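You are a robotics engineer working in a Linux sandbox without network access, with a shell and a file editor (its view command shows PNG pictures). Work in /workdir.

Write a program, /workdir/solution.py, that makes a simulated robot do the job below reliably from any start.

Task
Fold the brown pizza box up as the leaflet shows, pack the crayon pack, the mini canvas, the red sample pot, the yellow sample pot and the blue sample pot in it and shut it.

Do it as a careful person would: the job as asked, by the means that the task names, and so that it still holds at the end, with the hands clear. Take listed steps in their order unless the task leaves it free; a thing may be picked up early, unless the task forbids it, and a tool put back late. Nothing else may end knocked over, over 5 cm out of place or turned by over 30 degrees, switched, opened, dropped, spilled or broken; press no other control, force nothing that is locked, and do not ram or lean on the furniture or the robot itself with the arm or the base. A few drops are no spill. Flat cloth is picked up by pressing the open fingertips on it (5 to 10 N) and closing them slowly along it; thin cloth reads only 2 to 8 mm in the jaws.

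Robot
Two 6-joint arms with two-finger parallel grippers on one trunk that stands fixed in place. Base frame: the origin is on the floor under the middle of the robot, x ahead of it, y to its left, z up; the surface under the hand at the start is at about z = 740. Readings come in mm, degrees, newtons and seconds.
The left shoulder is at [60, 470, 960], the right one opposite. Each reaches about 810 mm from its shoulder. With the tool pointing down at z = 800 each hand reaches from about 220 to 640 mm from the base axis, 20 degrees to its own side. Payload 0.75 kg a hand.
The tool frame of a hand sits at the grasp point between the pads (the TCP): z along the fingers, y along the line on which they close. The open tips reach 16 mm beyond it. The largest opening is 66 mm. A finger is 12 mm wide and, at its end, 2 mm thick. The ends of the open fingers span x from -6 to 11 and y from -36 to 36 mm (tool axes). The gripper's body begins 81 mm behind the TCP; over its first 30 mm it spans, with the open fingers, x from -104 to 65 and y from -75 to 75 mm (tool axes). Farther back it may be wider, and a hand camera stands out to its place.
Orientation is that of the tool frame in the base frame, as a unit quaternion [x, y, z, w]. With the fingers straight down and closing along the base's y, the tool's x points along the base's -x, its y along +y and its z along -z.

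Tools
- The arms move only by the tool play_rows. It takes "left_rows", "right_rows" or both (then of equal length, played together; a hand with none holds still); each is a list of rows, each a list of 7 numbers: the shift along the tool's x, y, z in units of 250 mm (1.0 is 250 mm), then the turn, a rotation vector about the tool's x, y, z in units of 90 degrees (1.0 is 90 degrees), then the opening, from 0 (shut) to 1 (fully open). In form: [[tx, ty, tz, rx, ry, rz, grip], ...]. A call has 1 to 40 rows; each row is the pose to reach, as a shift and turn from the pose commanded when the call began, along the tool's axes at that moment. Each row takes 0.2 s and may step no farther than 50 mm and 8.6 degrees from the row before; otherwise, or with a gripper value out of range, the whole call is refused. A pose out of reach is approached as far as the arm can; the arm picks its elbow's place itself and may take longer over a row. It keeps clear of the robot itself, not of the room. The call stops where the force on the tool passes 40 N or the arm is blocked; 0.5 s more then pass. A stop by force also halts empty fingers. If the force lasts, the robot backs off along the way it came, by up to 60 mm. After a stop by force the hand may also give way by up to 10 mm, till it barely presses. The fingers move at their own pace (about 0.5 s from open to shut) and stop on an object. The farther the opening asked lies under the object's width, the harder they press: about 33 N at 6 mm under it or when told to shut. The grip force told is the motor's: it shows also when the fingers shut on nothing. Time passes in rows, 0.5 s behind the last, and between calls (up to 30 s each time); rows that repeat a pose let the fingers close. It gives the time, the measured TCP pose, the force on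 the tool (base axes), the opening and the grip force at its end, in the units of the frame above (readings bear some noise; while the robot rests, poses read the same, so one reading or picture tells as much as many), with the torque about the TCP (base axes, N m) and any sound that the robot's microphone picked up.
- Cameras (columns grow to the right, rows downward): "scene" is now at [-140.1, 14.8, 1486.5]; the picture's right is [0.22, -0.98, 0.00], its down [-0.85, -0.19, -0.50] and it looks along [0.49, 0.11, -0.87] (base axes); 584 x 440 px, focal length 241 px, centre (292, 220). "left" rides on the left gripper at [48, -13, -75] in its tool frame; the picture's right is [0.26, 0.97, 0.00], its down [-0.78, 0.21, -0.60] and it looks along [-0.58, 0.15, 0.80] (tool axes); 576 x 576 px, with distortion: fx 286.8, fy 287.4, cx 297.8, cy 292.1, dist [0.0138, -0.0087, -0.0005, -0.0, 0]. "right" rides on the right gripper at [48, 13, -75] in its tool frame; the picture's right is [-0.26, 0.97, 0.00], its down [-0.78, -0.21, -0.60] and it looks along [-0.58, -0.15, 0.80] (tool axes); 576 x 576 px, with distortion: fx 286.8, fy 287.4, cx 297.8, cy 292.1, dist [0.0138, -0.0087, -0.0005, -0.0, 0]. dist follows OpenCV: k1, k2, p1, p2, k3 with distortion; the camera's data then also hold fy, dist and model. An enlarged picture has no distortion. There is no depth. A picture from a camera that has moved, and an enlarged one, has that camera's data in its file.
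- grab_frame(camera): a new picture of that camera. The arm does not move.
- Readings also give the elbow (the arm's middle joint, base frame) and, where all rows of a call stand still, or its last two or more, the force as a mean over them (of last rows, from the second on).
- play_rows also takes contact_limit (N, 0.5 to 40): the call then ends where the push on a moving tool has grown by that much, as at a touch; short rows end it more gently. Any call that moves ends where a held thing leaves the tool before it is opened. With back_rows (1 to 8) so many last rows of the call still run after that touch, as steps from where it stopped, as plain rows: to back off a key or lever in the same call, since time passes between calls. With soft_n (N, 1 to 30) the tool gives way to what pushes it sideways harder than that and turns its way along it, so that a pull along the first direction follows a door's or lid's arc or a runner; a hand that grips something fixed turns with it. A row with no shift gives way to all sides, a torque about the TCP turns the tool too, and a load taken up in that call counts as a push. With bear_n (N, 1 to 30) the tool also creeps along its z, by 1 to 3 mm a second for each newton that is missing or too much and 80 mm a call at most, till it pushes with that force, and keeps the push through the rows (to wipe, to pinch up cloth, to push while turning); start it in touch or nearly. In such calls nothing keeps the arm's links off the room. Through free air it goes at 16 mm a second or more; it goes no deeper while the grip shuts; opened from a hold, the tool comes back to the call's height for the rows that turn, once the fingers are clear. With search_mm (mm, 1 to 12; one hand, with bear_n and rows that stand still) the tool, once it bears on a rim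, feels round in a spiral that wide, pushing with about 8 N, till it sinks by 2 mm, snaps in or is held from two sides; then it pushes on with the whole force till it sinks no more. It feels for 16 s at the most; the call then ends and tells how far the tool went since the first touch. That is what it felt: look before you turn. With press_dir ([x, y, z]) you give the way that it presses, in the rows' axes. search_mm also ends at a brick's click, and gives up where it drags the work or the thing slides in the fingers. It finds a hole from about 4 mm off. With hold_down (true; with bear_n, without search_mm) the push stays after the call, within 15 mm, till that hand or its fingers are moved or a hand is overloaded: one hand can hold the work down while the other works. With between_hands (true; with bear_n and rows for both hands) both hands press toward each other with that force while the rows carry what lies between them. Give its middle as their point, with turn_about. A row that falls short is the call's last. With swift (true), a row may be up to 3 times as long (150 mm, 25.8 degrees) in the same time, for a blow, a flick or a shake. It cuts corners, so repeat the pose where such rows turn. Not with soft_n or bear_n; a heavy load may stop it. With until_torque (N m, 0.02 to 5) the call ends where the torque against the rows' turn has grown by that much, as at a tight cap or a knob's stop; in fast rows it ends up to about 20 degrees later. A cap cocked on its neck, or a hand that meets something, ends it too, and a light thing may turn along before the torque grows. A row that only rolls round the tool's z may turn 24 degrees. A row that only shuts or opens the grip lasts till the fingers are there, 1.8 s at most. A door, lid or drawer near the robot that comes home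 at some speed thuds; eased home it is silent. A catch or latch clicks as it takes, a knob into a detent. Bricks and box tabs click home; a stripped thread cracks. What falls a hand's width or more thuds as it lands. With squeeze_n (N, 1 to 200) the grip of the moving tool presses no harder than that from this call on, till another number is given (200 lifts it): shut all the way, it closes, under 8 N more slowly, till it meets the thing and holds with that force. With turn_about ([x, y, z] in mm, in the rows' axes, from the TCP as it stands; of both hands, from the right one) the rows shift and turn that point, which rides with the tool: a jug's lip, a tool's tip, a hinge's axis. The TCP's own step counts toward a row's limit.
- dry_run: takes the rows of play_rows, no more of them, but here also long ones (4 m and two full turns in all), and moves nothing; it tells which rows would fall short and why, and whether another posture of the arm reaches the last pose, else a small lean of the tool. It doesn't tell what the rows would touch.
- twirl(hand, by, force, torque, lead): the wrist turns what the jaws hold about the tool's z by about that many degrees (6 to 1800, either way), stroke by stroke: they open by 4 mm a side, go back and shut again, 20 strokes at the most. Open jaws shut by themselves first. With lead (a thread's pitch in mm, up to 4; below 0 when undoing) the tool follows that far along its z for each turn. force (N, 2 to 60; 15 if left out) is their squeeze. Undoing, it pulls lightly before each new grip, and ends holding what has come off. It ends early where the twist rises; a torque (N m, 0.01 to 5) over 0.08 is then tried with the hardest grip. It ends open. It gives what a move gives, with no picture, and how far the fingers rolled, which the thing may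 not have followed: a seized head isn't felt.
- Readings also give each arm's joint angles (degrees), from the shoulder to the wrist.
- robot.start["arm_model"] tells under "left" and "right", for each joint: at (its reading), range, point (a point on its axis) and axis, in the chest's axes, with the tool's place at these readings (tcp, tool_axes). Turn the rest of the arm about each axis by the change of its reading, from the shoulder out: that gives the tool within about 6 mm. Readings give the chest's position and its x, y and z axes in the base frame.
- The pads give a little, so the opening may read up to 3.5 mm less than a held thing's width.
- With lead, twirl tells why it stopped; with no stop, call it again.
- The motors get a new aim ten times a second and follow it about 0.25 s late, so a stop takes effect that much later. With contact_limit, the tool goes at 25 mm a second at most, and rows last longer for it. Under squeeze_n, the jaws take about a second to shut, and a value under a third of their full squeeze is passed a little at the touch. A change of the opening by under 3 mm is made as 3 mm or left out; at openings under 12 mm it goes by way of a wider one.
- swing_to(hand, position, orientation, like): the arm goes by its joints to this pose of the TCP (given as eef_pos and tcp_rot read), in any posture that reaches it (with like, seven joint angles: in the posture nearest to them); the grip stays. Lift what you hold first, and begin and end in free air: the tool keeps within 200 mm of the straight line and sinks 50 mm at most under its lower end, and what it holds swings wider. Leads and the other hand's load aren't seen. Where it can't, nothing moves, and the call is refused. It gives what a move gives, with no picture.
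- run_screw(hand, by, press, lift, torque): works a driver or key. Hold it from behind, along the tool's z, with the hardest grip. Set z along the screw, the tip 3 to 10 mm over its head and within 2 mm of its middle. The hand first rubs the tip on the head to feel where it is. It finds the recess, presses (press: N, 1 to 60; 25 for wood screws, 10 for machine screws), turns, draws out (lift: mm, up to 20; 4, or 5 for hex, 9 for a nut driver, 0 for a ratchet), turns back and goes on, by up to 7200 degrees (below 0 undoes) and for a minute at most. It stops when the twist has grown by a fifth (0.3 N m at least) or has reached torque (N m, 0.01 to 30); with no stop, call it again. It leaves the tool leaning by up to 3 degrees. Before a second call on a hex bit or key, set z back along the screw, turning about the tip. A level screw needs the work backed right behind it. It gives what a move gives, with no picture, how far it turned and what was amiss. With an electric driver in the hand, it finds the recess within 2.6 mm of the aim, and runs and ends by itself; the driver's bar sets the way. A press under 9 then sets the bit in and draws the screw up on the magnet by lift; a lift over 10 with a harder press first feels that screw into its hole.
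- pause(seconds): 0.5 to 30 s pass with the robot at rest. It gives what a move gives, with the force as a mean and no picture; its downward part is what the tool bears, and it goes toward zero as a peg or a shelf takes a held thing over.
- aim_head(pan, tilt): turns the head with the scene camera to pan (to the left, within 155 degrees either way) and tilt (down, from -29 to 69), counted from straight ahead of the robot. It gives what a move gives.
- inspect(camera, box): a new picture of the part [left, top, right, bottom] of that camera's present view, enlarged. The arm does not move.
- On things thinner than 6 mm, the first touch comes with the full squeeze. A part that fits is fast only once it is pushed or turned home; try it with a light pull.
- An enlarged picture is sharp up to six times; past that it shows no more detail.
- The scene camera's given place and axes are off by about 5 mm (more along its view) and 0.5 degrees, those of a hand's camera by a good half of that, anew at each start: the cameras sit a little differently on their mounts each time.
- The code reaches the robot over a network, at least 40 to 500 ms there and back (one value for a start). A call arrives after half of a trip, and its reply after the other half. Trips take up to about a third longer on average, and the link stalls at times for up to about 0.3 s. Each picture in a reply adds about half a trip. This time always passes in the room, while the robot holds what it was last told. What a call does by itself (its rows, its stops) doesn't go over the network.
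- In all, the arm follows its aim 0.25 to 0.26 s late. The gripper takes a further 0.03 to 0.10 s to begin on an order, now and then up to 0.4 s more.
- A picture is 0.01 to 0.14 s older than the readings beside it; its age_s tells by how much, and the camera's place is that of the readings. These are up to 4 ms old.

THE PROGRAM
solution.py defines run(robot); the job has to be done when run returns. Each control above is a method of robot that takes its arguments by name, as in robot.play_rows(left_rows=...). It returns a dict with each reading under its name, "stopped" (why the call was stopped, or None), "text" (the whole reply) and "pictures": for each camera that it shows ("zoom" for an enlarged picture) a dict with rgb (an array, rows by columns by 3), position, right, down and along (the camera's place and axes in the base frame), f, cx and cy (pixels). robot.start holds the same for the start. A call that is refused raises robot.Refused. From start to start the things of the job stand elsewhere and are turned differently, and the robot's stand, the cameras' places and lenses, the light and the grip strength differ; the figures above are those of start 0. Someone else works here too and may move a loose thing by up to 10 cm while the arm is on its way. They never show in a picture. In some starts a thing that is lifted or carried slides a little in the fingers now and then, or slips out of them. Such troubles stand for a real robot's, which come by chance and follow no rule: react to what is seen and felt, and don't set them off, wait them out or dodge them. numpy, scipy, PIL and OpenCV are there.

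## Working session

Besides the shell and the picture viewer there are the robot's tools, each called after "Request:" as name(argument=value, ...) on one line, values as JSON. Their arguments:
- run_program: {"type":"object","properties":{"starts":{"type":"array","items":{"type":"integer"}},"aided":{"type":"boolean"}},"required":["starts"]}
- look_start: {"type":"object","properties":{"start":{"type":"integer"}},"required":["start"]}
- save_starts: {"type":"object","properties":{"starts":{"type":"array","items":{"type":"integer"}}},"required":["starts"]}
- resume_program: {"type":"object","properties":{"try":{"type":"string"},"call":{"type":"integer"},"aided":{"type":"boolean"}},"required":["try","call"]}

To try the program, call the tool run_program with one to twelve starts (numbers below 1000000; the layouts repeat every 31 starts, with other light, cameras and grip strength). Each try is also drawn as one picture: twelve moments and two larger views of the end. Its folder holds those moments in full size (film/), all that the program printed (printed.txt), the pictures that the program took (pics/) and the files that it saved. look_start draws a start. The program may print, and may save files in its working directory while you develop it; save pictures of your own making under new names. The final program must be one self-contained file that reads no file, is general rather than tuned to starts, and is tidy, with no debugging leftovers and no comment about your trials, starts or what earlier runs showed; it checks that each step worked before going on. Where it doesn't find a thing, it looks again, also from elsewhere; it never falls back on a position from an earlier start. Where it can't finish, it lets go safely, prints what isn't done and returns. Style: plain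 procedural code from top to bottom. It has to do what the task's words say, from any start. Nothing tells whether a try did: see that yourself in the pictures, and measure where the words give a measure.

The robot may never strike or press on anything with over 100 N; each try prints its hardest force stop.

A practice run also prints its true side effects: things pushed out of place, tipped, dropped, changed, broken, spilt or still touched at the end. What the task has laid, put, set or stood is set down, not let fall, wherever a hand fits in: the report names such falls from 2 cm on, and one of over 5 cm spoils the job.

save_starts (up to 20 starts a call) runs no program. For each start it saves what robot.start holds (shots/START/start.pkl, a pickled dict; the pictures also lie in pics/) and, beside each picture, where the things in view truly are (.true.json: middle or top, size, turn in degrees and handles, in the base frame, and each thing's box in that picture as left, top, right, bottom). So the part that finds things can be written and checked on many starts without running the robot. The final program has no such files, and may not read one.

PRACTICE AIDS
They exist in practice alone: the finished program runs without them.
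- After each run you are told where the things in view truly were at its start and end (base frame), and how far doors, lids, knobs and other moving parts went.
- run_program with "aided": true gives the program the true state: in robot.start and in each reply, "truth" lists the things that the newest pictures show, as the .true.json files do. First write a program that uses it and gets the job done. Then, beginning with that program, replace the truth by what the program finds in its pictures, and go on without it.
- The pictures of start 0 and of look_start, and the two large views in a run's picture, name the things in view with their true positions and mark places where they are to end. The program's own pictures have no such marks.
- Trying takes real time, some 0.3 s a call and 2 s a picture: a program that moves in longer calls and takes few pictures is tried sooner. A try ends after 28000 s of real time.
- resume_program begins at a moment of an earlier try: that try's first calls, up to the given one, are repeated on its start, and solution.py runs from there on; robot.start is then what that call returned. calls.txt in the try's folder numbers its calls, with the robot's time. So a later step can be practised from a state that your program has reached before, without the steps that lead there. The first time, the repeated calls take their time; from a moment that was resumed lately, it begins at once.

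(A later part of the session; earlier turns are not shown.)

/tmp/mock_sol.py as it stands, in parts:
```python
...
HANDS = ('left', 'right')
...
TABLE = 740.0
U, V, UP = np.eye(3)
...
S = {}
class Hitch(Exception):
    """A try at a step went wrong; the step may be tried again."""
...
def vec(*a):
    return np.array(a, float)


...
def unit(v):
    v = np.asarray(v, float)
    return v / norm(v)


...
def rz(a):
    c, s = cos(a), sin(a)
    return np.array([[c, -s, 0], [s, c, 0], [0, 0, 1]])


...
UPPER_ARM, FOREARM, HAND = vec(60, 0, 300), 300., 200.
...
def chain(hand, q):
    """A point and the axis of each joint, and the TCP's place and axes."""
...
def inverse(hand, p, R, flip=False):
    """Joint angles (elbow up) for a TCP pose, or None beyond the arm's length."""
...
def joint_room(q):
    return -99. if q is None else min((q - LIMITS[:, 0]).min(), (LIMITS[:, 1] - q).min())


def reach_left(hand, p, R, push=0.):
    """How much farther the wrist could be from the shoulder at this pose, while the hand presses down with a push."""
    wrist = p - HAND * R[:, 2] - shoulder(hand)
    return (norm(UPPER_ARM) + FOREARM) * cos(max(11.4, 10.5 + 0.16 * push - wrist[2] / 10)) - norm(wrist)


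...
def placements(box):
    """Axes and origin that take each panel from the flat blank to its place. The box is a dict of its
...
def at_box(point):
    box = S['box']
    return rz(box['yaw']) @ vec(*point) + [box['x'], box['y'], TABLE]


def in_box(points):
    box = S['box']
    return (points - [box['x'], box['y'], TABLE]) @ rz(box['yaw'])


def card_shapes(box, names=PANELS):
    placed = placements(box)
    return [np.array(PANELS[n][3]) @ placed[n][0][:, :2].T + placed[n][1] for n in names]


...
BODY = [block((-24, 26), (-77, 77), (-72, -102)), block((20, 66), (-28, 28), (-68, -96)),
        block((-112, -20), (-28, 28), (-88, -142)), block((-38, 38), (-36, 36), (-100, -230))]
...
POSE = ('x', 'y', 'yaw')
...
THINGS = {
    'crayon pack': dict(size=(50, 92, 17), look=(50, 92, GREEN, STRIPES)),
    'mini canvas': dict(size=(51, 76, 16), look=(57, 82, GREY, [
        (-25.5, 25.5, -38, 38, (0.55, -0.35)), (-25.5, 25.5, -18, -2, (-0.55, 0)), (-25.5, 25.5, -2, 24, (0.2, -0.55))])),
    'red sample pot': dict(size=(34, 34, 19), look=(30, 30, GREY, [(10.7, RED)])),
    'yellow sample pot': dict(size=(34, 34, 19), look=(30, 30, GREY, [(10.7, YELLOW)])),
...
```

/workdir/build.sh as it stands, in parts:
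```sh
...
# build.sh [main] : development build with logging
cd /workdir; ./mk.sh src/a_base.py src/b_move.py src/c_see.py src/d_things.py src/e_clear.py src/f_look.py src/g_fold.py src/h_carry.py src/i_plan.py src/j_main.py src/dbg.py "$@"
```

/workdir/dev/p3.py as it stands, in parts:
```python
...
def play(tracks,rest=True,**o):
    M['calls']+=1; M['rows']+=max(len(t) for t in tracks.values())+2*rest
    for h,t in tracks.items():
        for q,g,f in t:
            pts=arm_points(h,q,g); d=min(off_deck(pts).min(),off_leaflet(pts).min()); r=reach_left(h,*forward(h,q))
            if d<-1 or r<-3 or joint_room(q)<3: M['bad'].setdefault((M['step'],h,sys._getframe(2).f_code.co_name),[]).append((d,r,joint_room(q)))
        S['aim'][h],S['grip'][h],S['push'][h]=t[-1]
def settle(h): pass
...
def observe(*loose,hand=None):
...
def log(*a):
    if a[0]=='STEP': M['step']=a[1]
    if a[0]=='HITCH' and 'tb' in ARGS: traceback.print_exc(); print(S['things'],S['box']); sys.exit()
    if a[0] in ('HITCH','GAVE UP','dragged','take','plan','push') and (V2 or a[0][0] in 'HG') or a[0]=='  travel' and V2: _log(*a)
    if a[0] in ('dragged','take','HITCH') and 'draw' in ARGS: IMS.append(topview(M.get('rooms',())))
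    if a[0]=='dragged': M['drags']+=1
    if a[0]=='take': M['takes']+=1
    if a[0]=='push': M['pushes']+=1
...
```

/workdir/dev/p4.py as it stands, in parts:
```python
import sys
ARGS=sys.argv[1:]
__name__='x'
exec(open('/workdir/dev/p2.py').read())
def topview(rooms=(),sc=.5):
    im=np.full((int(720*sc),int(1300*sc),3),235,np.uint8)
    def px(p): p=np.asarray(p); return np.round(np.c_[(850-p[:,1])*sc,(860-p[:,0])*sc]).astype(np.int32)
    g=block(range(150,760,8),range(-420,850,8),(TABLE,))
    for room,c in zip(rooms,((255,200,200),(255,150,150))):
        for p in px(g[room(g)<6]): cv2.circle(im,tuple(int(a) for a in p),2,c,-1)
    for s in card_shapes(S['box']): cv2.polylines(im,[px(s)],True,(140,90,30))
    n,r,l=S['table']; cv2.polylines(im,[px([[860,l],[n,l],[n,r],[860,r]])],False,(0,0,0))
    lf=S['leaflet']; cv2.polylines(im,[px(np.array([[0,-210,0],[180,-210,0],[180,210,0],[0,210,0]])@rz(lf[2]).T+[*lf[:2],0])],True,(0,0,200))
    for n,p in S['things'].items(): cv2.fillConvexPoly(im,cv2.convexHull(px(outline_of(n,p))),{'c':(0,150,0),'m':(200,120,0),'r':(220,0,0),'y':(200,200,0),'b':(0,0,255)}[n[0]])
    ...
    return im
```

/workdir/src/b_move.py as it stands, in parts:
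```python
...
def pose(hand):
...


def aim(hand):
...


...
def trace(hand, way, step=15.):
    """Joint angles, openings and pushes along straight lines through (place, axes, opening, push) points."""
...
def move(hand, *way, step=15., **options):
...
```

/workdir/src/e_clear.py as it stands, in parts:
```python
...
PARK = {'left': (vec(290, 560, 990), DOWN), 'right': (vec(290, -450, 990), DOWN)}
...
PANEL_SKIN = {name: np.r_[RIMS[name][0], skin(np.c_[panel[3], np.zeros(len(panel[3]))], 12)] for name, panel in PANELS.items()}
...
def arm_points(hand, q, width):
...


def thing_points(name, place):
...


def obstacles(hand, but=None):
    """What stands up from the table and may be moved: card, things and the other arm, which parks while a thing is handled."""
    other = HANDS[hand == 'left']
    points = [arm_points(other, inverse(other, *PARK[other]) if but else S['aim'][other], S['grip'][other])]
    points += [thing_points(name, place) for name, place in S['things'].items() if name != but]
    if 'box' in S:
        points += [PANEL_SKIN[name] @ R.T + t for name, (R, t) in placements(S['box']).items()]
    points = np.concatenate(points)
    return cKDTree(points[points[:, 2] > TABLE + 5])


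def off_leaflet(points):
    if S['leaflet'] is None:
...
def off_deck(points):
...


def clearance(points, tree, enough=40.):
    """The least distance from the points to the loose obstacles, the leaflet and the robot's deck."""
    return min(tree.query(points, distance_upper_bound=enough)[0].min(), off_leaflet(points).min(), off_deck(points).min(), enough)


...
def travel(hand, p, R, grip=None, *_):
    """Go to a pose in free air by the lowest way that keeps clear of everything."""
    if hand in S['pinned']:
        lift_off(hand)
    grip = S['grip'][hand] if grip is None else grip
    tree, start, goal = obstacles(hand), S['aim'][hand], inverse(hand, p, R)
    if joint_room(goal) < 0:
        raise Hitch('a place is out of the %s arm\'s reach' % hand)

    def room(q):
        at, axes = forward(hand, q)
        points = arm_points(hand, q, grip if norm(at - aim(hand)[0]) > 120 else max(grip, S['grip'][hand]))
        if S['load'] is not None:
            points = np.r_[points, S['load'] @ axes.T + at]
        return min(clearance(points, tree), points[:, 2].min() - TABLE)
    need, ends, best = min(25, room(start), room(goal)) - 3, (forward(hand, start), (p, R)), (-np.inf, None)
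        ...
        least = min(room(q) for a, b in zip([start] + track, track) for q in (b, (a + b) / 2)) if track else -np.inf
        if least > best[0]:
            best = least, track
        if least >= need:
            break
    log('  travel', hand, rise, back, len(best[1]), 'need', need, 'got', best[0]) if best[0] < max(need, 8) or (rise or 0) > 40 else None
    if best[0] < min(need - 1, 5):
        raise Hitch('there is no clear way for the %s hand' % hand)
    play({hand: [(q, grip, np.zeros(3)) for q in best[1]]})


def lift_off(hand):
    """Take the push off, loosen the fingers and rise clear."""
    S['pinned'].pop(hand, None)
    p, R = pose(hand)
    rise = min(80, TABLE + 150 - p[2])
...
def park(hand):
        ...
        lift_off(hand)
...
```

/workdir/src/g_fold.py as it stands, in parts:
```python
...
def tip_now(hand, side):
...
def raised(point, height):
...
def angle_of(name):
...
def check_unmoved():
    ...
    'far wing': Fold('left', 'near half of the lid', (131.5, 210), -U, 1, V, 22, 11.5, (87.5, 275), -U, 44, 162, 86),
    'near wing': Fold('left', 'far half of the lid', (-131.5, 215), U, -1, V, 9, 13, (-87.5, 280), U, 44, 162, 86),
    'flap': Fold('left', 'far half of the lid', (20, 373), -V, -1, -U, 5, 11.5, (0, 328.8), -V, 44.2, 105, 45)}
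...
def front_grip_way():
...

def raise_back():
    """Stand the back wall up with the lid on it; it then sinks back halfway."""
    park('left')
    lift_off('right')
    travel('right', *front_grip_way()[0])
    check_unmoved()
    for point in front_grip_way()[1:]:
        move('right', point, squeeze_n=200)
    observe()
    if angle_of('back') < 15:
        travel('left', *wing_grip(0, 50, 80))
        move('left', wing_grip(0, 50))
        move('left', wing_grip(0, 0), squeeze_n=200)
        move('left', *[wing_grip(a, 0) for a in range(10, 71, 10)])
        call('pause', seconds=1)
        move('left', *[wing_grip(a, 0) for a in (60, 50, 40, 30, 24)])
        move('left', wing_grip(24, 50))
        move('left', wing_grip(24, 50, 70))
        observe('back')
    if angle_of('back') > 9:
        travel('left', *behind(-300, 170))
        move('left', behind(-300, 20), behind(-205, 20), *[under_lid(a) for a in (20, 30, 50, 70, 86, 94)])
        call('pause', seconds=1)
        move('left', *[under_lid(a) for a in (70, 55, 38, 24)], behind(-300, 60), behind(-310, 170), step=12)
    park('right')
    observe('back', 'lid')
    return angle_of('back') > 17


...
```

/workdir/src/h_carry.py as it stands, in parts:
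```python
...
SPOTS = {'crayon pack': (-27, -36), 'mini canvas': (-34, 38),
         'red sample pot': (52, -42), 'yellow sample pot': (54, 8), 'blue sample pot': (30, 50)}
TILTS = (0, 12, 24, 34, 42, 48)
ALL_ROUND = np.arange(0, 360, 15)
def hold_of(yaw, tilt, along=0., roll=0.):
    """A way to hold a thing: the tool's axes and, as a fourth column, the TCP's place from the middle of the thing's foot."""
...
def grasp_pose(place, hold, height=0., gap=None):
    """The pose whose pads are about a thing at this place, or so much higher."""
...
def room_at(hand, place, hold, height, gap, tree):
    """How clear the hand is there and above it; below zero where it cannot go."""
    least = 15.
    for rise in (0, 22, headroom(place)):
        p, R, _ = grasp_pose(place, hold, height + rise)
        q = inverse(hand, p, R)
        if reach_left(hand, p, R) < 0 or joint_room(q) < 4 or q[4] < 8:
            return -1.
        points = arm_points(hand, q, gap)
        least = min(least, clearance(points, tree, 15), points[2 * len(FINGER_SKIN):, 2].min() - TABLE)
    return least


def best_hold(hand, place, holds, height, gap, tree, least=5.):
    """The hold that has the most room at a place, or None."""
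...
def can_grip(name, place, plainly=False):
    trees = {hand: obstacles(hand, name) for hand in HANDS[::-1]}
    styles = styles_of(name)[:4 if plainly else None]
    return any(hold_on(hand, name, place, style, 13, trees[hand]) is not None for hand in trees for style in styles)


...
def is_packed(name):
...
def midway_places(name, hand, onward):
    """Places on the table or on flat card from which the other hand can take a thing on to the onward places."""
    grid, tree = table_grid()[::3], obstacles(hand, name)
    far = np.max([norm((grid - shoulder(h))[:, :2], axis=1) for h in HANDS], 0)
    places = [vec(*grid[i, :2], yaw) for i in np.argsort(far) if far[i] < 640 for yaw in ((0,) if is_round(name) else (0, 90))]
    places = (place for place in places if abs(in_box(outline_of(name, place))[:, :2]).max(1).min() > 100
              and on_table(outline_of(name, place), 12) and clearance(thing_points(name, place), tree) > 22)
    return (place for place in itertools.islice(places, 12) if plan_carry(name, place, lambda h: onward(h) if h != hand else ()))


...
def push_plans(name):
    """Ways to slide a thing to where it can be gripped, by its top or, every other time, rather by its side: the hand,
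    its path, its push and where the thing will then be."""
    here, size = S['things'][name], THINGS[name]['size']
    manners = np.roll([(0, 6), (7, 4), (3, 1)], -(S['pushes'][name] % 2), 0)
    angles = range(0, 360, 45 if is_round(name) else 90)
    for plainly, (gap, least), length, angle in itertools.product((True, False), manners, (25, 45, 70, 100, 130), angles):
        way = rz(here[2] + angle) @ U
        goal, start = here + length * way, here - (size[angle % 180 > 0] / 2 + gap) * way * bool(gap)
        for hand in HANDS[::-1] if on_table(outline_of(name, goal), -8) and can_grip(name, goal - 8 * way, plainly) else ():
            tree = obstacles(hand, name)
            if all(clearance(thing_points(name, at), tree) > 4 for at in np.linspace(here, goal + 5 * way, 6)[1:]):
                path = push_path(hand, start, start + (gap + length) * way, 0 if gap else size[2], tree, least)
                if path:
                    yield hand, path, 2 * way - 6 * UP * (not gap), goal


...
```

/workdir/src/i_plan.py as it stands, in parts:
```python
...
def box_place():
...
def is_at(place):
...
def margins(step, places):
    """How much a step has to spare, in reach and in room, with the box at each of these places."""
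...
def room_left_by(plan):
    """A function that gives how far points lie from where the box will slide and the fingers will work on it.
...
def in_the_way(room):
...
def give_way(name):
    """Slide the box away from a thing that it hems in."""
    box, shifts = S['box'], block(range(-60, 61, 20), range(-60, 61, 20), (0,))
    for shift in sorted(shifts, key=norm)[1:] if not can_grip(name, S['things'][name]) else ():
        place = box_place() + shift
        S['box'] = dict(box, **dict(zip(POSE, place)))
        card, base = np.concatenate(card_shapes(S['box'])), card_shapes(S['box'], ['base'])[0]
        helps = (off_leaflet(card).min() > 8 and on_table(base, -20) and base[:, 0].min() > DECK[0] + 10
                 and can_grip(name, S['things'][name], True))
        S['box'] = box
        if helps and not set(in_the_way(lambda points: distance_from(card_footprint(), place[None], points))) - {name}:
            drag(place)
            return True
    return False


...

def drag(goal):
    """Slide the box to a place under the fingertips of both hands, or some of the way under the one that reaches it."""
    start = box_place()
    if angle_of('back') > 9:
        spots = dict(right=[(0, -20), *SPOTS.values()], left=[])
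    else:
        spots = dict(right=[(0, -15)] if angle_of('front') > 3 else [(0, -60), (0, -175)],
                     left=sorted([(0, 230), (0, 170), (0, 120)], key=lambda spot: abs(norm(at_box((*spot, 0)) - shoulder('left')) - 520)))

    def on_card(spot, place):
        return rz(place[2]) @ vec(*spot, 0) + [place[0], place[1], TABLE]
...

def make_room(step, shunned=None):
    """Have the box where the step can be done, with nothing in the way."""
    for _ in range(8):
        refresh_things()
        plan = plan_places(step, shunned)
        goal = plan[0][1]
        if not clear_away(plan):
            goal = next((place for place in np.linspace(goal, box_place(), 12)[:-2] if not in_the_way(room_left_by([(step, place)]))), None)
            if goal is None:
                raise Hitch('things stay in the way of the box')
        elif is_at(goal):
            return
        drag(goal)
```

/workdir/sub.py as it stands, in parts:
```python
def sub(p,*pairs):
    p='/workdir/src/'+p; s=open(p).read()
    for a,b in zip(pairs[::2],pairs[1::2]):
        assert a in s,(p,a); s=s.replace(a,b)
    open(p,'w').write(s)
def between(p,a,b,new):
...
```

```bash
cd /workdir && cat > /tmp/e1.py <<'EOF'
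exec(open('/workdir/sub.py').read())
sub('e_clear.py',
'''def obstacles(hand, but=None):
    """What stands up from the table and may be moved: card, things and the other arm, which parks while a thing is handled."""
    other = HANDS[hand == 'left']
    points = [arm_points(other, inverse(other, *PARK[other]) if but else S['aim'][other], S['grip'][other])]
    points += [thing_points(name, place) for name, place in S['things'].items() if name != but]
    if 'box' in S:
        points += [PANEL_SKIN[name] @ R.T + t for name, (R, t) in placements(S['box']).items()]
    points = np.concatenate(points)
    return cKDTree(points[points[:, 2] > TABLE + 5])


def off_leaflet''', '''def off_arm(points, links):
    """How far points lie outside an arm's forearm and gripper body."""
    (_, _, elbow, wrist, *_), _, p, R = links
    along, local = unit(wrist - elbow), (points - p) @ R
    gaps = [norm(points - elbow - np.clip((points - elbow) @ along, 0, FOREARM)[:, None] * along, axis=1) - 42]
    for piece in BODY:
        beyond = np.maximum(piece.min(0) - local, local - piece.max(0))
        gaps.append(norm(np.maximum(beyond, 0), axis=1) + np.minimum(beyond.max(1), 0))
    return np.min(gaps, 0)


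def off_leaflet''',
'''def clearance(points, tree, enough=40.):
    """The least distance from the points to the loose obstacles, the leaflet and the robot's deck."""
    return min(tree.query(points, distance_upper_bound=enough)[0].min(), off_leaflet(points).min(), off_deck(points).min(), enough)
''', '''def off_fixtures(points, enough=40.):
    return min(off_leaflet(points).min(), off_deck(points).min(), enough)


def clearance_for(hand, but=None):
    """A function that gives the least distance from some points to all that stands up from the table: card, things,
    leaflet, deck and the other arm, which parks while a thing is handled."""
    other = HANDS[hand == 'left']
    q = inverse(other, *PARK[other]) if but else S['aim'][other]
    links, loose = chain(other, q), [arm_points(other, q, S['grip'][other])]
    loose += [thing_points(name, place) for name, place in S['things'].items() if name != but]
    if 'box' in S:
        loose += [PANEL_SKIN[name] @ R.T + t for name, (R, t) in placements(S['box']).items()]
    loose = np.concatenate(loose)
    tree = cKDTree(loose[loose[:, 2] > TABLE + 5])

    def clearance(points, enough=40.):
        gaps = tree.query(points, distance_upper_bound=enough + 20)[0]
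        near = points[np.isfinite(gaps)]
        return min(gaps.min(), off_arm(near, links).min(initial=99) - 7, off_fixtures(points, enough))
    return clearance
''',
"tree, start, goal = obstacles(hand), S['aim'][hand]", "clearance, start, goal = clearance_for(hand), S['aim'][hand]",
"min(clearance(points, tree), points", "min(clearance(points), points",
'''    play({hand: [(q, grip, np.zeros(3)) for q in best[1]]})
''', '''    play({hand: [(q, grip, np.zeros(3)) for q in best[1]]})
    if norm(pose(hand)[0] - p) > 9:
        log('  astray', hand, pose(hand)[0] - p)
        settle(hand)
        if norm(pose(hand)[0] - p) > 18:
            raise Hitch('the %s hand does not get to its place' % hand)
''')
import re
for f in ('f_look.py', 'h_carry.py', 'i_plan.py'):
    s = open('/workdir/src/' + f).read()
    s = s.replace('obstacles(', 'clearance_for(')
    s = s.replace('clearance(points, tree, ', 'clearance(points, ')
    s = s.replace('clearance(thing_points(name, place), tree)', 'clearance(thing_points(name, place))')
    s = s.replace('clearance(thing_points(name, at), tree)', 'clearance(thing_points(name, at))')
    s = re.sub(r'\btrees\b', 'clearances', s)
    s = re.sub(r'\btree\b', 'clearance', s)
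    open('/workdir/src/' + f, 'w').write(s)
sub('g_fold.py', "U, -1, V, 9, 13, (-87.5, 280)", "U, -1, V, 9, 11.5, (-87.5, 280)",
'''def raise_back():
    """Stand the back wall up with the lid on it; it then sinks back halfway."""
    park('left')
    lift_off('right')
    travel('right', *front_grip_way()[0])
    check_unmoved()
    for point in front_grip_way()[1:]:
        move('right', point, squeeze_n=200)
    observe()
    if''', '''def grip_front():
    park('left')
    lift_off('right')
    travel('right', *front_grip_way()[0])
    check_unmoved()
    for point in front_grip_way()[1:]:
        move('right', point, squeeze_n=200)
    observe()


def raise_back():
    """Stand the back wall up with the lid on it; it then sinks back halfway."""
    grip_front()
    if''')
between('i_plan.py', 'def drag(goal):', 'def make_room(', '''def carried_to(place, point):
    """Where a pose comes to that goes along with the box to a place."""
    return rz(place[2]) @ in_box(point[0]) + [place[0], place[1], TABLE], rz(place[2] - S['box']['yaw']) @ point[1]


def next_stretch(rest):
    """The box's places along the next part of this much way, kept off the leaflet."""
    path = np.linspace(box_place(), box_place() + rest / max(1, abs(rest / [70, 70, 10]).max()), 10)
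    for place in path[1:]:
        place[0] -= max(0, 5 - off_leaflet(np.concatenate(card_shapes(dict(S['box'], **dict(zip(POSE, place)))))).min())
    return path


def box_slid_to(place):
    """Look at the box after it has been slid to about this place, and have what is packed go along."""
    yaw, packed = S['box']['yaw'], {name: in_box(vec(*S['things'][name][:2], TABLE)) for name in THINGS if is_packed(name)}
    S['box'].update(zip(POSE, place))
    observe()
    for name, at in packed.items():
        S['things'][name] = vec(*at_box(at)[:2], S['things'][name][2] + S['box']['yaw'] - yaw)


def pull(goal):
    """Slide the box to a place by its front wall. Gives False if the right hand does not reach so far."""
    poses = [carried_to(place, point) for place in (box_place(), goal) for point in front_grip_way()[:2]]
    if any(joint_room(inverse('right', *point)) < 4 or reach_left('right', *point) < -2 for point in poses):
        return False
    grip_front()
    for _ in range(5):
        if not is_at(goal):
            path, here = next_stretch(goal - box_place()), pose('right')
            move('right', *[carried_to(place, (here[0] + (aim('right')[0] - here[0]) * UP, here[1])) + (0, -3 * UP) for place in path[1:]], step=8)
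            box_slid_to(path[-1])
    lift_off('right')
    box_slid_to(box_place())
    log('pulled', goal, box_place())
    return True


def drag(goal):
    """Slide the box to a place under the fingertips of both hands, or some of the way under the one that reaches it.
    Gives False if neither does."""
    if angle_of('back') > 9:
        spots = dict(right=[(0, -20), *SPOTS.values()], left=[])
    else:
        spots = dict(right=[(0, -15)] if angle_of('front') > 3 else [(0, -60), (0, -175)], left=[(0, 230), (0, 170), (0, 120)])

    def on_card(spot, place):
        return rz(place[2]) @ vec(*spot, 0) + [place[0], place[1], TABLE]
    holds = {}
    for hand in HANDS:
        park(hand)
    for hand in HANDS[::-1]:
        clearance = clearance_for(hand)
        for spot, tilt in itertools.product(spots[hand], TILTS[:4]):
            fit = [hold_of(yaw, tilt) for yaw in ALL_ROUND if room_at(hand, on_card(spot, goal), hold_of(yaw, tilt), -4, 0, off_fixtures) > 8]
            hold = best_hold(hand, on_card(spot, box_place()), fit, -4, 0, clearance, 10)
            if hold is not None:
                holds[hand] = spot, hold
                travel(hand, *grasp_pose(on_card(spot, box_place()), hold, 65, 0))
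                break
    if not holds:
        return False
    check_unmoved()
    start = box_place()
    play({hand: trace(hand, [grasp_pose(at_box((*spot, 0)), hold, z, 0) + (-f * UP,) for z, f in ((8, 0), (-4, 0), (-4, 6))], 8)
          for hand, (spot, hold) in holds.items()}, squeeze_n=200)
    level = {hand: np.clip(tip_now(hand, 0)[2] - 5, -7, 3) for hand in holds}
    for _ in range(7 if len(holds) > 1 else 1):
        rest, under = (goal - box_place()) * [1, 1, len(holds) - 1], {hand: tip_now(hand, 0) for hand in holds}
        if is_at(box_place() + rest) or any(norm(under[hand][:2] - holds[hand][0]) > 30 for hand in holds):
            break
        path, tracks = next_stretch(rest), {}
        for hand, (_, hold) in holds.items():
            tips = [on_card(under[hand][:2], place) for place in path]
            tracks[hand] = trace(hand, [grasp_pose(b - 5 * hold[:, 2], hold, level[hand], 0) + (3 * unit(b - a + 1e-6) - 8 * UP,)
                                        for a, b in zip(tips, tips[1:])])
        play(tracks)
        box_slid_to(path[-1])
    play({hand: trace(hand, [raised(pose(hand) + (0,), z) for z in (2, 70)], 12) for hand in holds})
    box_slid_to(box_place())
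    log('dragged', {h: holds[h][0] for h in holds}, start, goal, box_place())
    return True


def slide_box(goal):
    return angle_of('back') > 9 and pull(goal) or drag(goal)


''')
sub('i_plan.py', '''            drag(place)
            return True
''', '''            return slide_box(place)
''', '''            return
        drag(goal)
''', '''            return
        if not slide_box(goal):
            if margins(step, box_place()[None])[0] < -5 or in_the_way(room_left_by([(step, box_place())])):
                raise Hitch('neither hand can slide the box')
            return
''')
EOF
cat sub.py; python3 /tmp/e1.py; grep -n "obstacles\|\btree\b" src/*.py dev/p3.py; ./build.sh; grep -n "def make_room" -B3 src/i_plan.py; cat mock.sh; cat dev/p3.py
```

```text
def sub(p,*pairs):
    p='/workdir/src/'+p; s=open(p).read()
    for a,b in zip(pairs[::2],pairs[1::2]):
        assert a in s,(p,a); s=s.replace(a,b)
    open(p,'w').write(s)
def between(p,a,b,new):
    p='/workdir/src/'+p; s=open(p).read(); i=s.index(a); j=s.index(b,i+1) if b else len(s)
    open(p,'w').write(s[:i]+new+s[j:])
src/e_clear.py:83:    tree = cKDTree(loose[loose[:, 2] > TABLE + 5])
src/e_clear.py:86:        gaps = tree.query(points, distance_upper_bound=enough + 20)[0]
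282-    return angle_of('back') > 9 and pull(goal) or drag(goal)
283-
284-
285:def make_room(step, shunned=None):
#!/bin/bash
cd /workdir; ./build.sh; cp solution.py /tmp/mock_sol.py; export SOL=/tmp/mock_sol.py OMP_NUM_THREADS=1 OPENBLAS_NUM_THREADS=1
printf '%s\n' ${@:-$(seq 0 30)} | xargs -P2 -I{} sh -c 'python3 dev/p3.py {} 2>&1 | uniq -c | cut -c6-190 > /tmp/mock_{}.txt'
for k in ${@:-$(seq 0 30)}; do cat /tmp/mock_$k.txt; done
import sys
ARGS=sys.argv[1:]
__name__='x'
exec(open('/workdir/dev/p4.py').read()); IMS=[]
import traceback
M=dict(rows=0,calls=0,pics=0)
def call(name,**a):
    M['calls']+=1
    if name=='pause': M['rows']+=5*a['seconds']
S['aim']={h:inverse(h,*PARK[h]) for h in HANDS}; S['grip']=dict(left=66,right=66)
def joints(h): return S['aim'][h]
def opening(h):
    if S['grip'][h]<1 and M.get('w'): return M['w']
    return S['grip'][h]
def play(tracks,rest=True,**o):
    M['calls']+=1; M['rows']+=max(len(t) for t in tracks.values())+2*rest
    for h,t in tracks.items():
        for q,g,f in t:
            pts=arm_points(h,q,g); d=min(off_deck(pts).min(),off_leaflet(pts).min()); r=reach_left(h,*forward(h,q))
            if d<-1 or r<-3 or joint_room(q)<3: M['bad'].setdefault((M['step'],h,sys._getframe(2).f_code.co_name),[]).append((d,r,joint_room(q)))
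        S['aim'][h],S['grip'][h],S['push'][h]=t[-1]
def settle(h): pass
def st(*a): pass
def hook(*a): pass
def get_ready(): pass
def refresh_things(): M['pics']+=1
def look_again(h,n):
    M['pics']+=1; M['w']=THINGS[n]['size'][0]
    if MV and not is_packed(n) and n not in M['moved'] and len(M['moved'])<2 and M['rng'].random()<.4 and M.get('last')!=n:
        for _ in range(30):
            a=M['rng'].uniform(0,360); new=S['things'][n]+M['rng'].uniform(40,95)*vec(cos(a),sin(a),0)+vec(0,0,M['rng'].uniform(-12,12)); o=outline_of(n,new)
            if on_table(o,3) and o[:,0].min()>185 and gap_to_others(n,new)>5 and distance_from(card_footprint(),box_place()[None],o).min()>5:
                M['moved'][n]=new.round(); S['things'][n]=new; return 50
    M['last']=n
    return 0
MV=int(os.environ.get('MV',0))
def observe(*loose,hand=None):
    M['pics']+=1+bool(hand); c=sys._getframe(1).f_code.co_name; b=S['box']; M['w']=0
    if c in('fold','fold_ear'): b[loose[0]]=60. if loose[0]=='flap' else 88.

    if c=='lift_by_edge': b[loose[0]]=15.
    if c=='raise_front': b['front']=45.
    if c=='roll_front': S['heard']='click'
    if c=='raise_back' and loose: b['back']=18. if len(loose)==1 else 28.
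    return 0
_log=log
def log(*a):
    if a[0]=='STEP': M['step']=a[1]
    if a[0]=='HITCH' and 'tb' in ARGS: traceback.print_exc(); print(S['things'],S['box']); sys.exit()
    if a[0] in ('HITCH','GAVE UP','dragged','take','plan','push') and (V2 or a[0][0] in 'HG') or a[0]=='  travel' and V2: _log(*a)
    if a[0] in ('dragged','take','HITCH') and 'draw' in ARGS: IMS.append(topview(M.get('rooms',())))
    if a[0]=='dragged': M['drags']+=1
    if a[0]=='take': M['takes']+=1
    if a[0]=='push': M['pushes']+=1
V2='v' in ARGS
_ca=clear_away
def clear_away(plan): M['rooms']=room_left_by(plan),room_left_by(plan[:1]); return _ca(plan)
_begin=begin
for k in [int(a) for a in ARGS if a.isdigit()] or range(31):
    begin=_begin; setup(k); begin=lambda r:None; M.update(rows=0,calls=0,pics=0,bad={},step='',drags=0,takes=0,pushes=0,moved={},rng=np.random.default_rng(k+100*MV)); t=time.time()
    S['table']=(min(S['table'][0],np.concatenate(card_shapes(S['box']))[:,0].min()),*S['table'][1:])
    try: run(S['robot'])
    except Exception: traceback.print_exc()
    print(k,'cpu',round(time.time()-t),'min',round((M['rows']*.2+M['calls']*.9+M['pics']*1.)/60,1),'drags',M['drags'],'takes',M['takes'],'pushes',M['pushes'],list(M['moved'].values()),{kk:np.min(v,0).round() for kk,v in M['bad'].items()},flush=True)
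if 'draw' in ARGS: sheet(IMS[:12],4,420)
```

```bash
cd /workdir && cat > /tmp/e2.py <<'EOF'
exec(open('/workdir/sub.py').read())
sub('i_plan.py', '''            path, here = next_stretch(goal - box_place()), pose('right')
            move('right', *[carried_to(place, (here[0] + (aim('right')[0] - here[0]) * UP, here[1])) + (0, -3 * UP) for place in path[1:]], step=8)
''', '''            path = next_stretch(goal - box_place())
            move('right', *[carried_to(place, aim('right')) + (0, -3 * UP) for place in path[1:]], step=8)
''')
EOF
python3 /tmp/e2.py; sed -i "s/'dragged','take','plan','push')/'dragged','pulled','take','plan','push')/; s/if a\[0\]=='dragged': M/if a[0] in ('dragged','pulled'): M/" dev/p3.py; grep -n "obstacles\|clearance" dev/p4.py; time ./mock.sh 2>&1 | tail -70
```

```text
 1 0 cpu 20 min 19.4 drags 2 takes 9 pushes 0 [] {}
 1 1 cpu 15 min 16.9 drags 1 takes 5 pushes 0 [] {}
 1 2 cpu 22 min 19.9 drags 2 takes 9 pushes 0 [] {}
 1 3 cpu 24 min 19.1 drags 2 takes 7 pushes 1 [] {}
 1 4 cpu 20 min 17.7 drags 3 takes 5 pushes 0 [] {}
 1 5 cpu 21 min 19.5 drags 2 takes 8 pushes 1 [] {}
 1 6 cpu 25 min 19.3 drags 3 takes 8 pushes 0 [] {}
 1 7 cpu 24 min 19.0 drags 2 takes 7 pushes 0 [] {}
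 1 8 cpu 20 min 18.6 drags 3 takes 7 pushes 0 [] {}
 1 9 cpu 25 min 19.6 drags 3 takes 9 pushes 0 [] {}
 1 10 cpu 23 min 17.8 drags 1 takes 7 pushes 0 [] {}
 1 11 cpu 30 min 19.8 drags 3 takes 8 pushes 1 [] {}
 1 12 cpu 32 min 19.7 drags 2 takes 9 pushes 0 [] {}
 1 13 cpu 31 min 19.2 drags 3 takes 8 pushes 0 [] {}
 1 14 cpu 21 min 17.0 drags 1 takes 5 pushes 0 [] {}
 1 15 cpu 28 min 19.4 drags 3 takes 8 pushes 0 [] {}
 1 16 cpu 31 min 19.1 drags 4 takes 6 pushes 0 [] {}
 1 17 cpu 23 min 17.9 drags 2 takes 6 pushes 0 [] {}
 1 18 cpu 28 min 18.9 drags 3 takes 7 pushes 0 [] {}
 1 19 cpu 25 min 18.8 drags 2 takes 8 pushes 0 [] {}
 1 20 cpu 21 min 18.0 drags 2 takes 6 pushes 0 [] {}
 1 21 cpu 22 min 18.8 drags 2 takes 8 pushes 0 [] {}
 1 22 cpu 23 min 19.6 drags 3 takes 8 pushes 0 [] {}
 1 23 cpu 28 min 18.5 drags 2 takes 7 pushes 0 [] {}
 1 24 cpu 29 min 19.4 drags 3 takes 8 pushes 0 [] {}
 1 25 cpu 25 min 19.8 drags 4 takes 7 pushes 0 [] {}
 1 26 cpu 30 min 20.5 drags 2 takes 9 pushes 0 [] {}
 1 27 cpu 23 min 17.4 drags 2 takes 5 pushes 0 [] {}
 1 28 cpu 37 min 23.5 drags 7 takes 11 pushes 0 [] {}
 1 29 cpu 29 min 19.3 drags 4 takes 6 pushes 1 [] {}
 1 30 cpu 23 min 18.8 drags 2 takes 7 pushes 0 [] {}
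real	7m5.077s
user	13m26.984s
sys	0m5.034s
```

Request:
run_program(starts=[38,51,52,90,91,36,42,13,23,24,27,30], aided=true)

```text
start 38: the program ran to its end; ended at 1428 s after 595 calls; force stops 1, the hardest at 40 N; side effects: none; picture: runs/088_start38/film.png
truly, at the start (base frame, mm): brown pizza box middle [375.0, 156.0, 741.0], turned -6.0 degrees; crayon pack middle [362.0, -166.0, 748.0], turned -77.0 degrees; brown pizza box inside top [376.0, 157.0, 742.0], turned -6.0 degrees; mini canvas middle [265.0, -83.0, 748.0], turned -94.0 degrees; red sample pot middle [491.0, -172.0, 749.0], turned -158.0 degrees; yellow sample pot middle [544.0, -90.0, 749.0], turned 87.0 degrees; blue sample pot middle [632.0, -77.0, 749.0], turned 112.0 degrees; brown pizza box front wall middle [363.0, 35.0, 741.0], turned to -0.0 degrees (shut 90.0, open 0.0); brown pizza box left side middle [259.0, 167.0, 741.0], turned to 0.0 degrees (shut 90.0, open 0.0); brown pizza box left front ear middle [247.0, 46.0, 741.0], turned to -0.0 degrees (shut 90.0, open 0.0); brown pizza box wall top middle [360.0, 7.0, 741.0], turned to -0.0 degrees (shut 90.0, open 0.0); brown pizza box inner wall middle [358.0, -21.0, 741.0], turned to -0.0 degrees (shut 90.0, open 0.0); brown pizza box right side middle [492.0, 144.0, 741.0], turned to 0.0 degrees (shut 90.0, open 0.0); brown pizza box back wall middle [388.0, 276.0, 741.0], turned to -0.0 degrees (shut 90.0, open 0.0); brown pizza box right front ear middle [479.0, 23.0, 741.0], turned to -0.0 degrees (shut 90.0, open 0.0); brown pizza box left back ear middle [271.0, 287.0, 741.0], turned to 0.0 degrees (shut 90.0, open 0.0)
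truly, at the end (base frame, mm): brown pizza box middle [374.0, -45.0, 741.0], turned -7.0 degrees; crayon pack middle [346.0, -70.0, 750.0], turned 83.0 degrees; brown pizza box inside top [374.0, -44.0, 742.0], turned -7.0 degrees; mini canvas middle [344.0, -4.0, 750.0], turned 83.0 degrees; yellow sample pot middle [428.0, -44.0, 751.0], turned 72.0 degrees; blue sample pot middle [407.0, 1.0, 751.0], turned 82.0 degrees; brown pizza box wall top middle [363.0, -137.0, 793.0], turned to 89.4 degrees (shut 90.0, open 0.0); brown pizza box front wall middle [362.0, -139.0, 767.0], turned to 89.5 degrees (shut 90.0, open 0.0); brown pizza box inner wall middle [363.0, -134.0, 767.0], turned to 89.9 degrees (shut 90.0, open 0.0); brown pizza box lid flap middle [363.0, -131.0, 765.0], turned to 87.7 degrees (shut 90.0, open 0.0)
truly, parts that move: brown pizza box front wall turns from 90 (shut) to 0 (open) degrees: -0 at the start, -0 to 91.2 on the way, 89.5 at the end; brown pizza box left side turns from 90 (shut) to 0 (open) degrees: 0 at the start, 0 to 147.5 on the way, 89.2 at the end; brown pizza box left front ear turns from 90 (shut) to 0 (open) degrees: -0 at the start, -23.4 to 154.9 on the way, 89.6 at the end; brown pizza box wall top turns from 90 (shut) to 0 (open) degrees: -0 at the start, -0 to 102.2 on the way, 89.4 at the end; brown pizza box inner wall turns from 90 (shut) to 0 (open) degrees: -0 at the start, -0 to 107.2 on the way, 89.9 at the end; brown pizza box right side turns from 90 (shut) to 0 (open) degrees: 0 at the start, 0 to 147.5 on the way, 89.2 at the end; brown pizza box back wall turns from 90 (shut) to 0 (open) degrees: -0 at the start, -0.3 to 90.5 on the way, 89.5 at the end; brown pizza box right front ear turns from 90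 (shut) to 0 (open) degrees: -0 at the start, -22.7 to 155 on the way, 89.6 at the end

start 51: the program ran to its end; ended at 1218 s after 519 calls; force stops 0; side effects: none; picture: runs/088_start51/film.png
truly, at the start (base frame, mm): brown pizza box middle [379.0, 99.0, 741.0], turned 3.0 degrees; crayon pack middle [495.0, -158.0, 748.0], turned -48.0 degrees; brown pizza box inside top [379.0, 100.0, 742.0], turned 3.0 degrees; mini canvas middle [267.0, -225.0, 748.0], turned 13.0 degrees; red sample pot middle [440.0, -249.0, 749.0], turned -122.0 degrees; yellow sample pot middle [625.0, -149.0, 749.0], turned 153.0 degrees; blue sample pot middle [363.0, -271.0, 749.0], turned -87.0 degrees; brown pizza box left side middle [262.0, 93.0, 741.0], turned to 0.0 degrees (shut 90.0, open 0.0); brown pizza box front wall middle [385.0, -21.0, 741.0], turned to -0.0 degrees (shut 90.0, open 0.0); brown pizza box wall top middle [387.0, -50.0, 741.0], turned to -0.0 degrees (shut 90.0, open 0.0); brown pizza box left front ear middle [269.0, -28.0, 741.0], turned to -0.0 degrees (shut 90.0, open 0.0); brown pizza box inner wall middle [388.0, -78.0, 741.0], turned to -0.0 degrees (shut 90.0, open 0.0); brown pizza box right side middle [496.0, 105.0, 741.0], turned to 0.0 degrees (shut 90.0, open 0.0); brown pizza box back wall middle [373.0, 220.0, 741.0], turned to -0.0 degrees (shut 90.0, open 0.0); brown pizza box right front ear middle [502.0, -16.0, 741.0], turned to -0.0 degrees (shut 90.0, open 0.0); brown pizza box left back ear middle [256.0, 213.0, 741.0], turned to 0.0 degrees (shut 90.0, open 0.0)
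truly, at the end (base frame, mm): brown pizza box wall top middle [377.0, -145.0, 793.0], turned to 90.0 degrees (shut 90.0, open 0.0); brown pizza box left front ear middle [315.0, -139.0, 767.0], turned to 89.6 degrees (shut 90.0, open 0.0); brown pizza box front wall middle [377.0, -147.0, 767.0], turned to 89.5 degrees (shut 90.0, open 0.0); brown pizza box inner wall middle [377.0, -142.0, 767.0], turned to 89.2 degrees (shut 90.0, open 0.0); brown pizza box lid flap middle [377.0, -139.0, 765.0], turned to 87.9 degrees (shut 90.0, open 0.0)
truly, parts that move: brown pizza box left side turns from 90 (shut) to 0 (open) degrees: 0 at the start, 0 to 147.7 on the way, 89.2 at the end; brown pizza box front wall turns from 90 (shut) to 0 (open) degrees: -0 at the start, -0 to 90.8 on the way, 89.5 at the end; brown pizza box wall top turns from 90 (shut) to 0 (open) degrees: -0 at the start, -0 to 102.1 on the way, 90 at the end; brown pizza box left front ear turns from 90 (shut) to 0 (open) degrees: -0 at the start, -23.9 to 155.2 on the way, 89.6 at the end; brown pizza box inner wall turns from 90 (shut) to 0 (open) degrees: -0 at the start, -0 to 107.1 on the way, 89.2 at the end; brown pizza box right side turns from 90 (shut) to 0 (open) degrees: 0 at the start, 0 to 148.7 on the way, 89.2 at the end; brown pizza box back wall turns from 90 (shut) to 0 (open) degrees: -0 at the start, -0.2 to 90.5 on the way, 89.6 at the end; brown pizza box right front ear turns from 90 (shut) to 0 (open) degrees: -0 at the start, -26.1 to 157.1 on the way, 89.6 at the end

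start 52: the program ran to its end; ended at 1267 s after 559 calls; force stops 2, the hardest at 40 N; side effects: none; picture: runs/088_start52/film.png
truly, at the start (base frame, mm): brown pizza box middle [325.0, 166.0, 741.0], turned 11.0 degrees; crayon pack middle [363.0, -188.0, 748.0], turned -96.0 degrees; brown pizza box inside top [325.0, 167.0, 742.0], turned 11.0 degrees; mini canvas middle [321.0, -265.0, 748.0], turned 81.0 degrees; red sample pot middle [607.0, -229.0, 749.0], turned 149.0 degrees; yellow sample pot middle [429.0, -93.0, 749.0], turned 33.0 degrees; blue sample pot middle [542.0, -282.0, 749.0], turned -101.0 degrees; brown pizza box left front ear middle [235.0, 24.0, 741.0], turned to -0.0 degrees (shut 90.0, open 0.0); brown pizza box front wall middle [349.0, 48.0, 741.0], turned to -0.0 degrees (shut 90.0, open 0.0); brown pizza box wall top middle [355.0, 20.0, 741.0], turned to -0.0 degrees (shut 90.0, open 0.0); brown pizza box left side middle [211.0, 143.0, 741.0], turned to 0.0 degrees (shut 90.0, open 0.0); brown pizza box inner wall middle [360.0, -8.0, 741.0], turned to -0.0 degrees (shut 90.0, open 0.0); brown pizza box right front ear middle [464.0, 70.0, 741.0], turned to -0.0 degrees (shut 90.0, open 0.0); brown pizza box right side middle [440.0, 189.0, 741.0], turned to -0.0 degrees (shut 90.0, open 0.0); brown pizza box left back ear middle [188.0, 261.0, 741.0], turned to 0.0 degrees (shut 90.0, open 0.0); brown pizza box back wall middle [302.0, 284.0, 741.0], turned to -0.0 degrees (shut 90.0, open 0.0)
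truly, at the end (base frame, mm): brown pizza box middle [386.0, -52.0, 741.0], turned -2.0 degrees; brown pizza box wall top middle [383.0, -144.0, 793.0], turned to 89.6 degrees (shut 90.0, open 0.0); brown pizza box front wall middle [383.0, -146.0, 767.0], turned to 89.5 degrees (shut 90.0, open 0.0); brown pizza box inner wall middle [383.0, -141.0, 767.0], turned to 89.7 degrees (shut 90.0, open 0.0); brown pizza box lid flap middle [384.0, -138.0, 765.0], turned to 87.2 degrees (shut 90.0, open 0.0)
truly, parts that move: brown pizza box left front ear turns from 90 (shut) to 0 (open) degrees: -0 at the start, -18.3 to 154.5 on the way, 89.6 at the end; brown pizza box front wall turns from 90 (shut) to 0 (open) degrees: -0 at the start, -0 to 91.5 on the way, 89.5 at the end; brown pizza box wall top turns from 90 (shut) to 0 (open) degrees: -0 at the start, -0 to 102 on the way, 89.6 at the end; brown pizza box left side turns from 90 (shut) to 0 (open) degrees: 0 at the start, 0 to 145.8 on the way, 89.2 at the end; brown pizza box inner wall turns from 90 (shut) to 0 (open) degrees: -0 at the start, -0 to 106.8 on the way, 89.7 at the end; brown pizza box right front ear turns from 90 (shut) to 0 (open) degrees: -0 at the start, -26.2 to 154.5 on the way, 89.6 at the end; brown pizza box right side turns from 90 (shut) to 0 (open) degrees: -0 at the start, -0 to 148.7 on the way, 89.4 at the end; brown pizza box left back ear turns from 90 (shut) to 0 (open) degrees: 0 at the start, -18.3 to 155.2 on the way, 89.6 at the end

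start 90: the program ran to its end; ended at 1707 s after 735 calls; force stops 0; side effects: none; picture: runs/088_start90/film.png
truly, at the start (base frame, mm): brown pizza box middle [434.0, 345.0, 741.0], turned 17.0 degrees; crayon pack middle [485.0, 63.0, 748.0], turned -17.0 degrees; brown pizza box inside top [433.0, 346.0, 742.0], turned 17.0 degrees; mini canvas middle [357.0, 38.0, 748.0], turned -98.0 degrees; red sample pot middle [308.0, 128.0, 749.0], turned -136.0 degrees; yellow sample pot middle [637.0, 149.0, 749.0], turned 134.0 degrees; blue sample pot middle [445.0, -34.0, 749.0], turned -5.0 degrees; brown pizza box left side middle [322.0, 311.0, 741.0], turned to 0.0 degrees (shut 90.0, open 0.0); brown pizza box left back ear middle [287.0, 426.0, 741.0], turned to 0.0 degrees (shut 90.0, open 0.0); brown pizza box left front ear middle [357.0, 195.0, 741.0], turned to -0.0 degrees (shut 90.0, open 0.0); brown pizza box back wall middle [399.0, 461.0, 741.0], turned to -0.0 degrees (shut 90.0, open 0.0); brown pizza box front wall middle [469.0, 229.0, 741.0], turned to -0.0 degrees (shut 90.0, open 0.0); brown pizza box wall top middle [477.0, 202.0, 741.0], turned to -0.0 degrees (shut 90.0, open 0.0); brown pizza box right side middle [546.0, 379.0, 741.0], turned to 0.0 degrees (shut 90.0, open 0.0); brown pizza box inner wall middle [485.0, 176.0, 741.0], turned to -0.0 degrees (shut 90.0, open 0.0); brown pizza box right back ear middle [511.0, 494.0, 741.0], turned to 0.0 degrees (shut 90.0, open 0.0)
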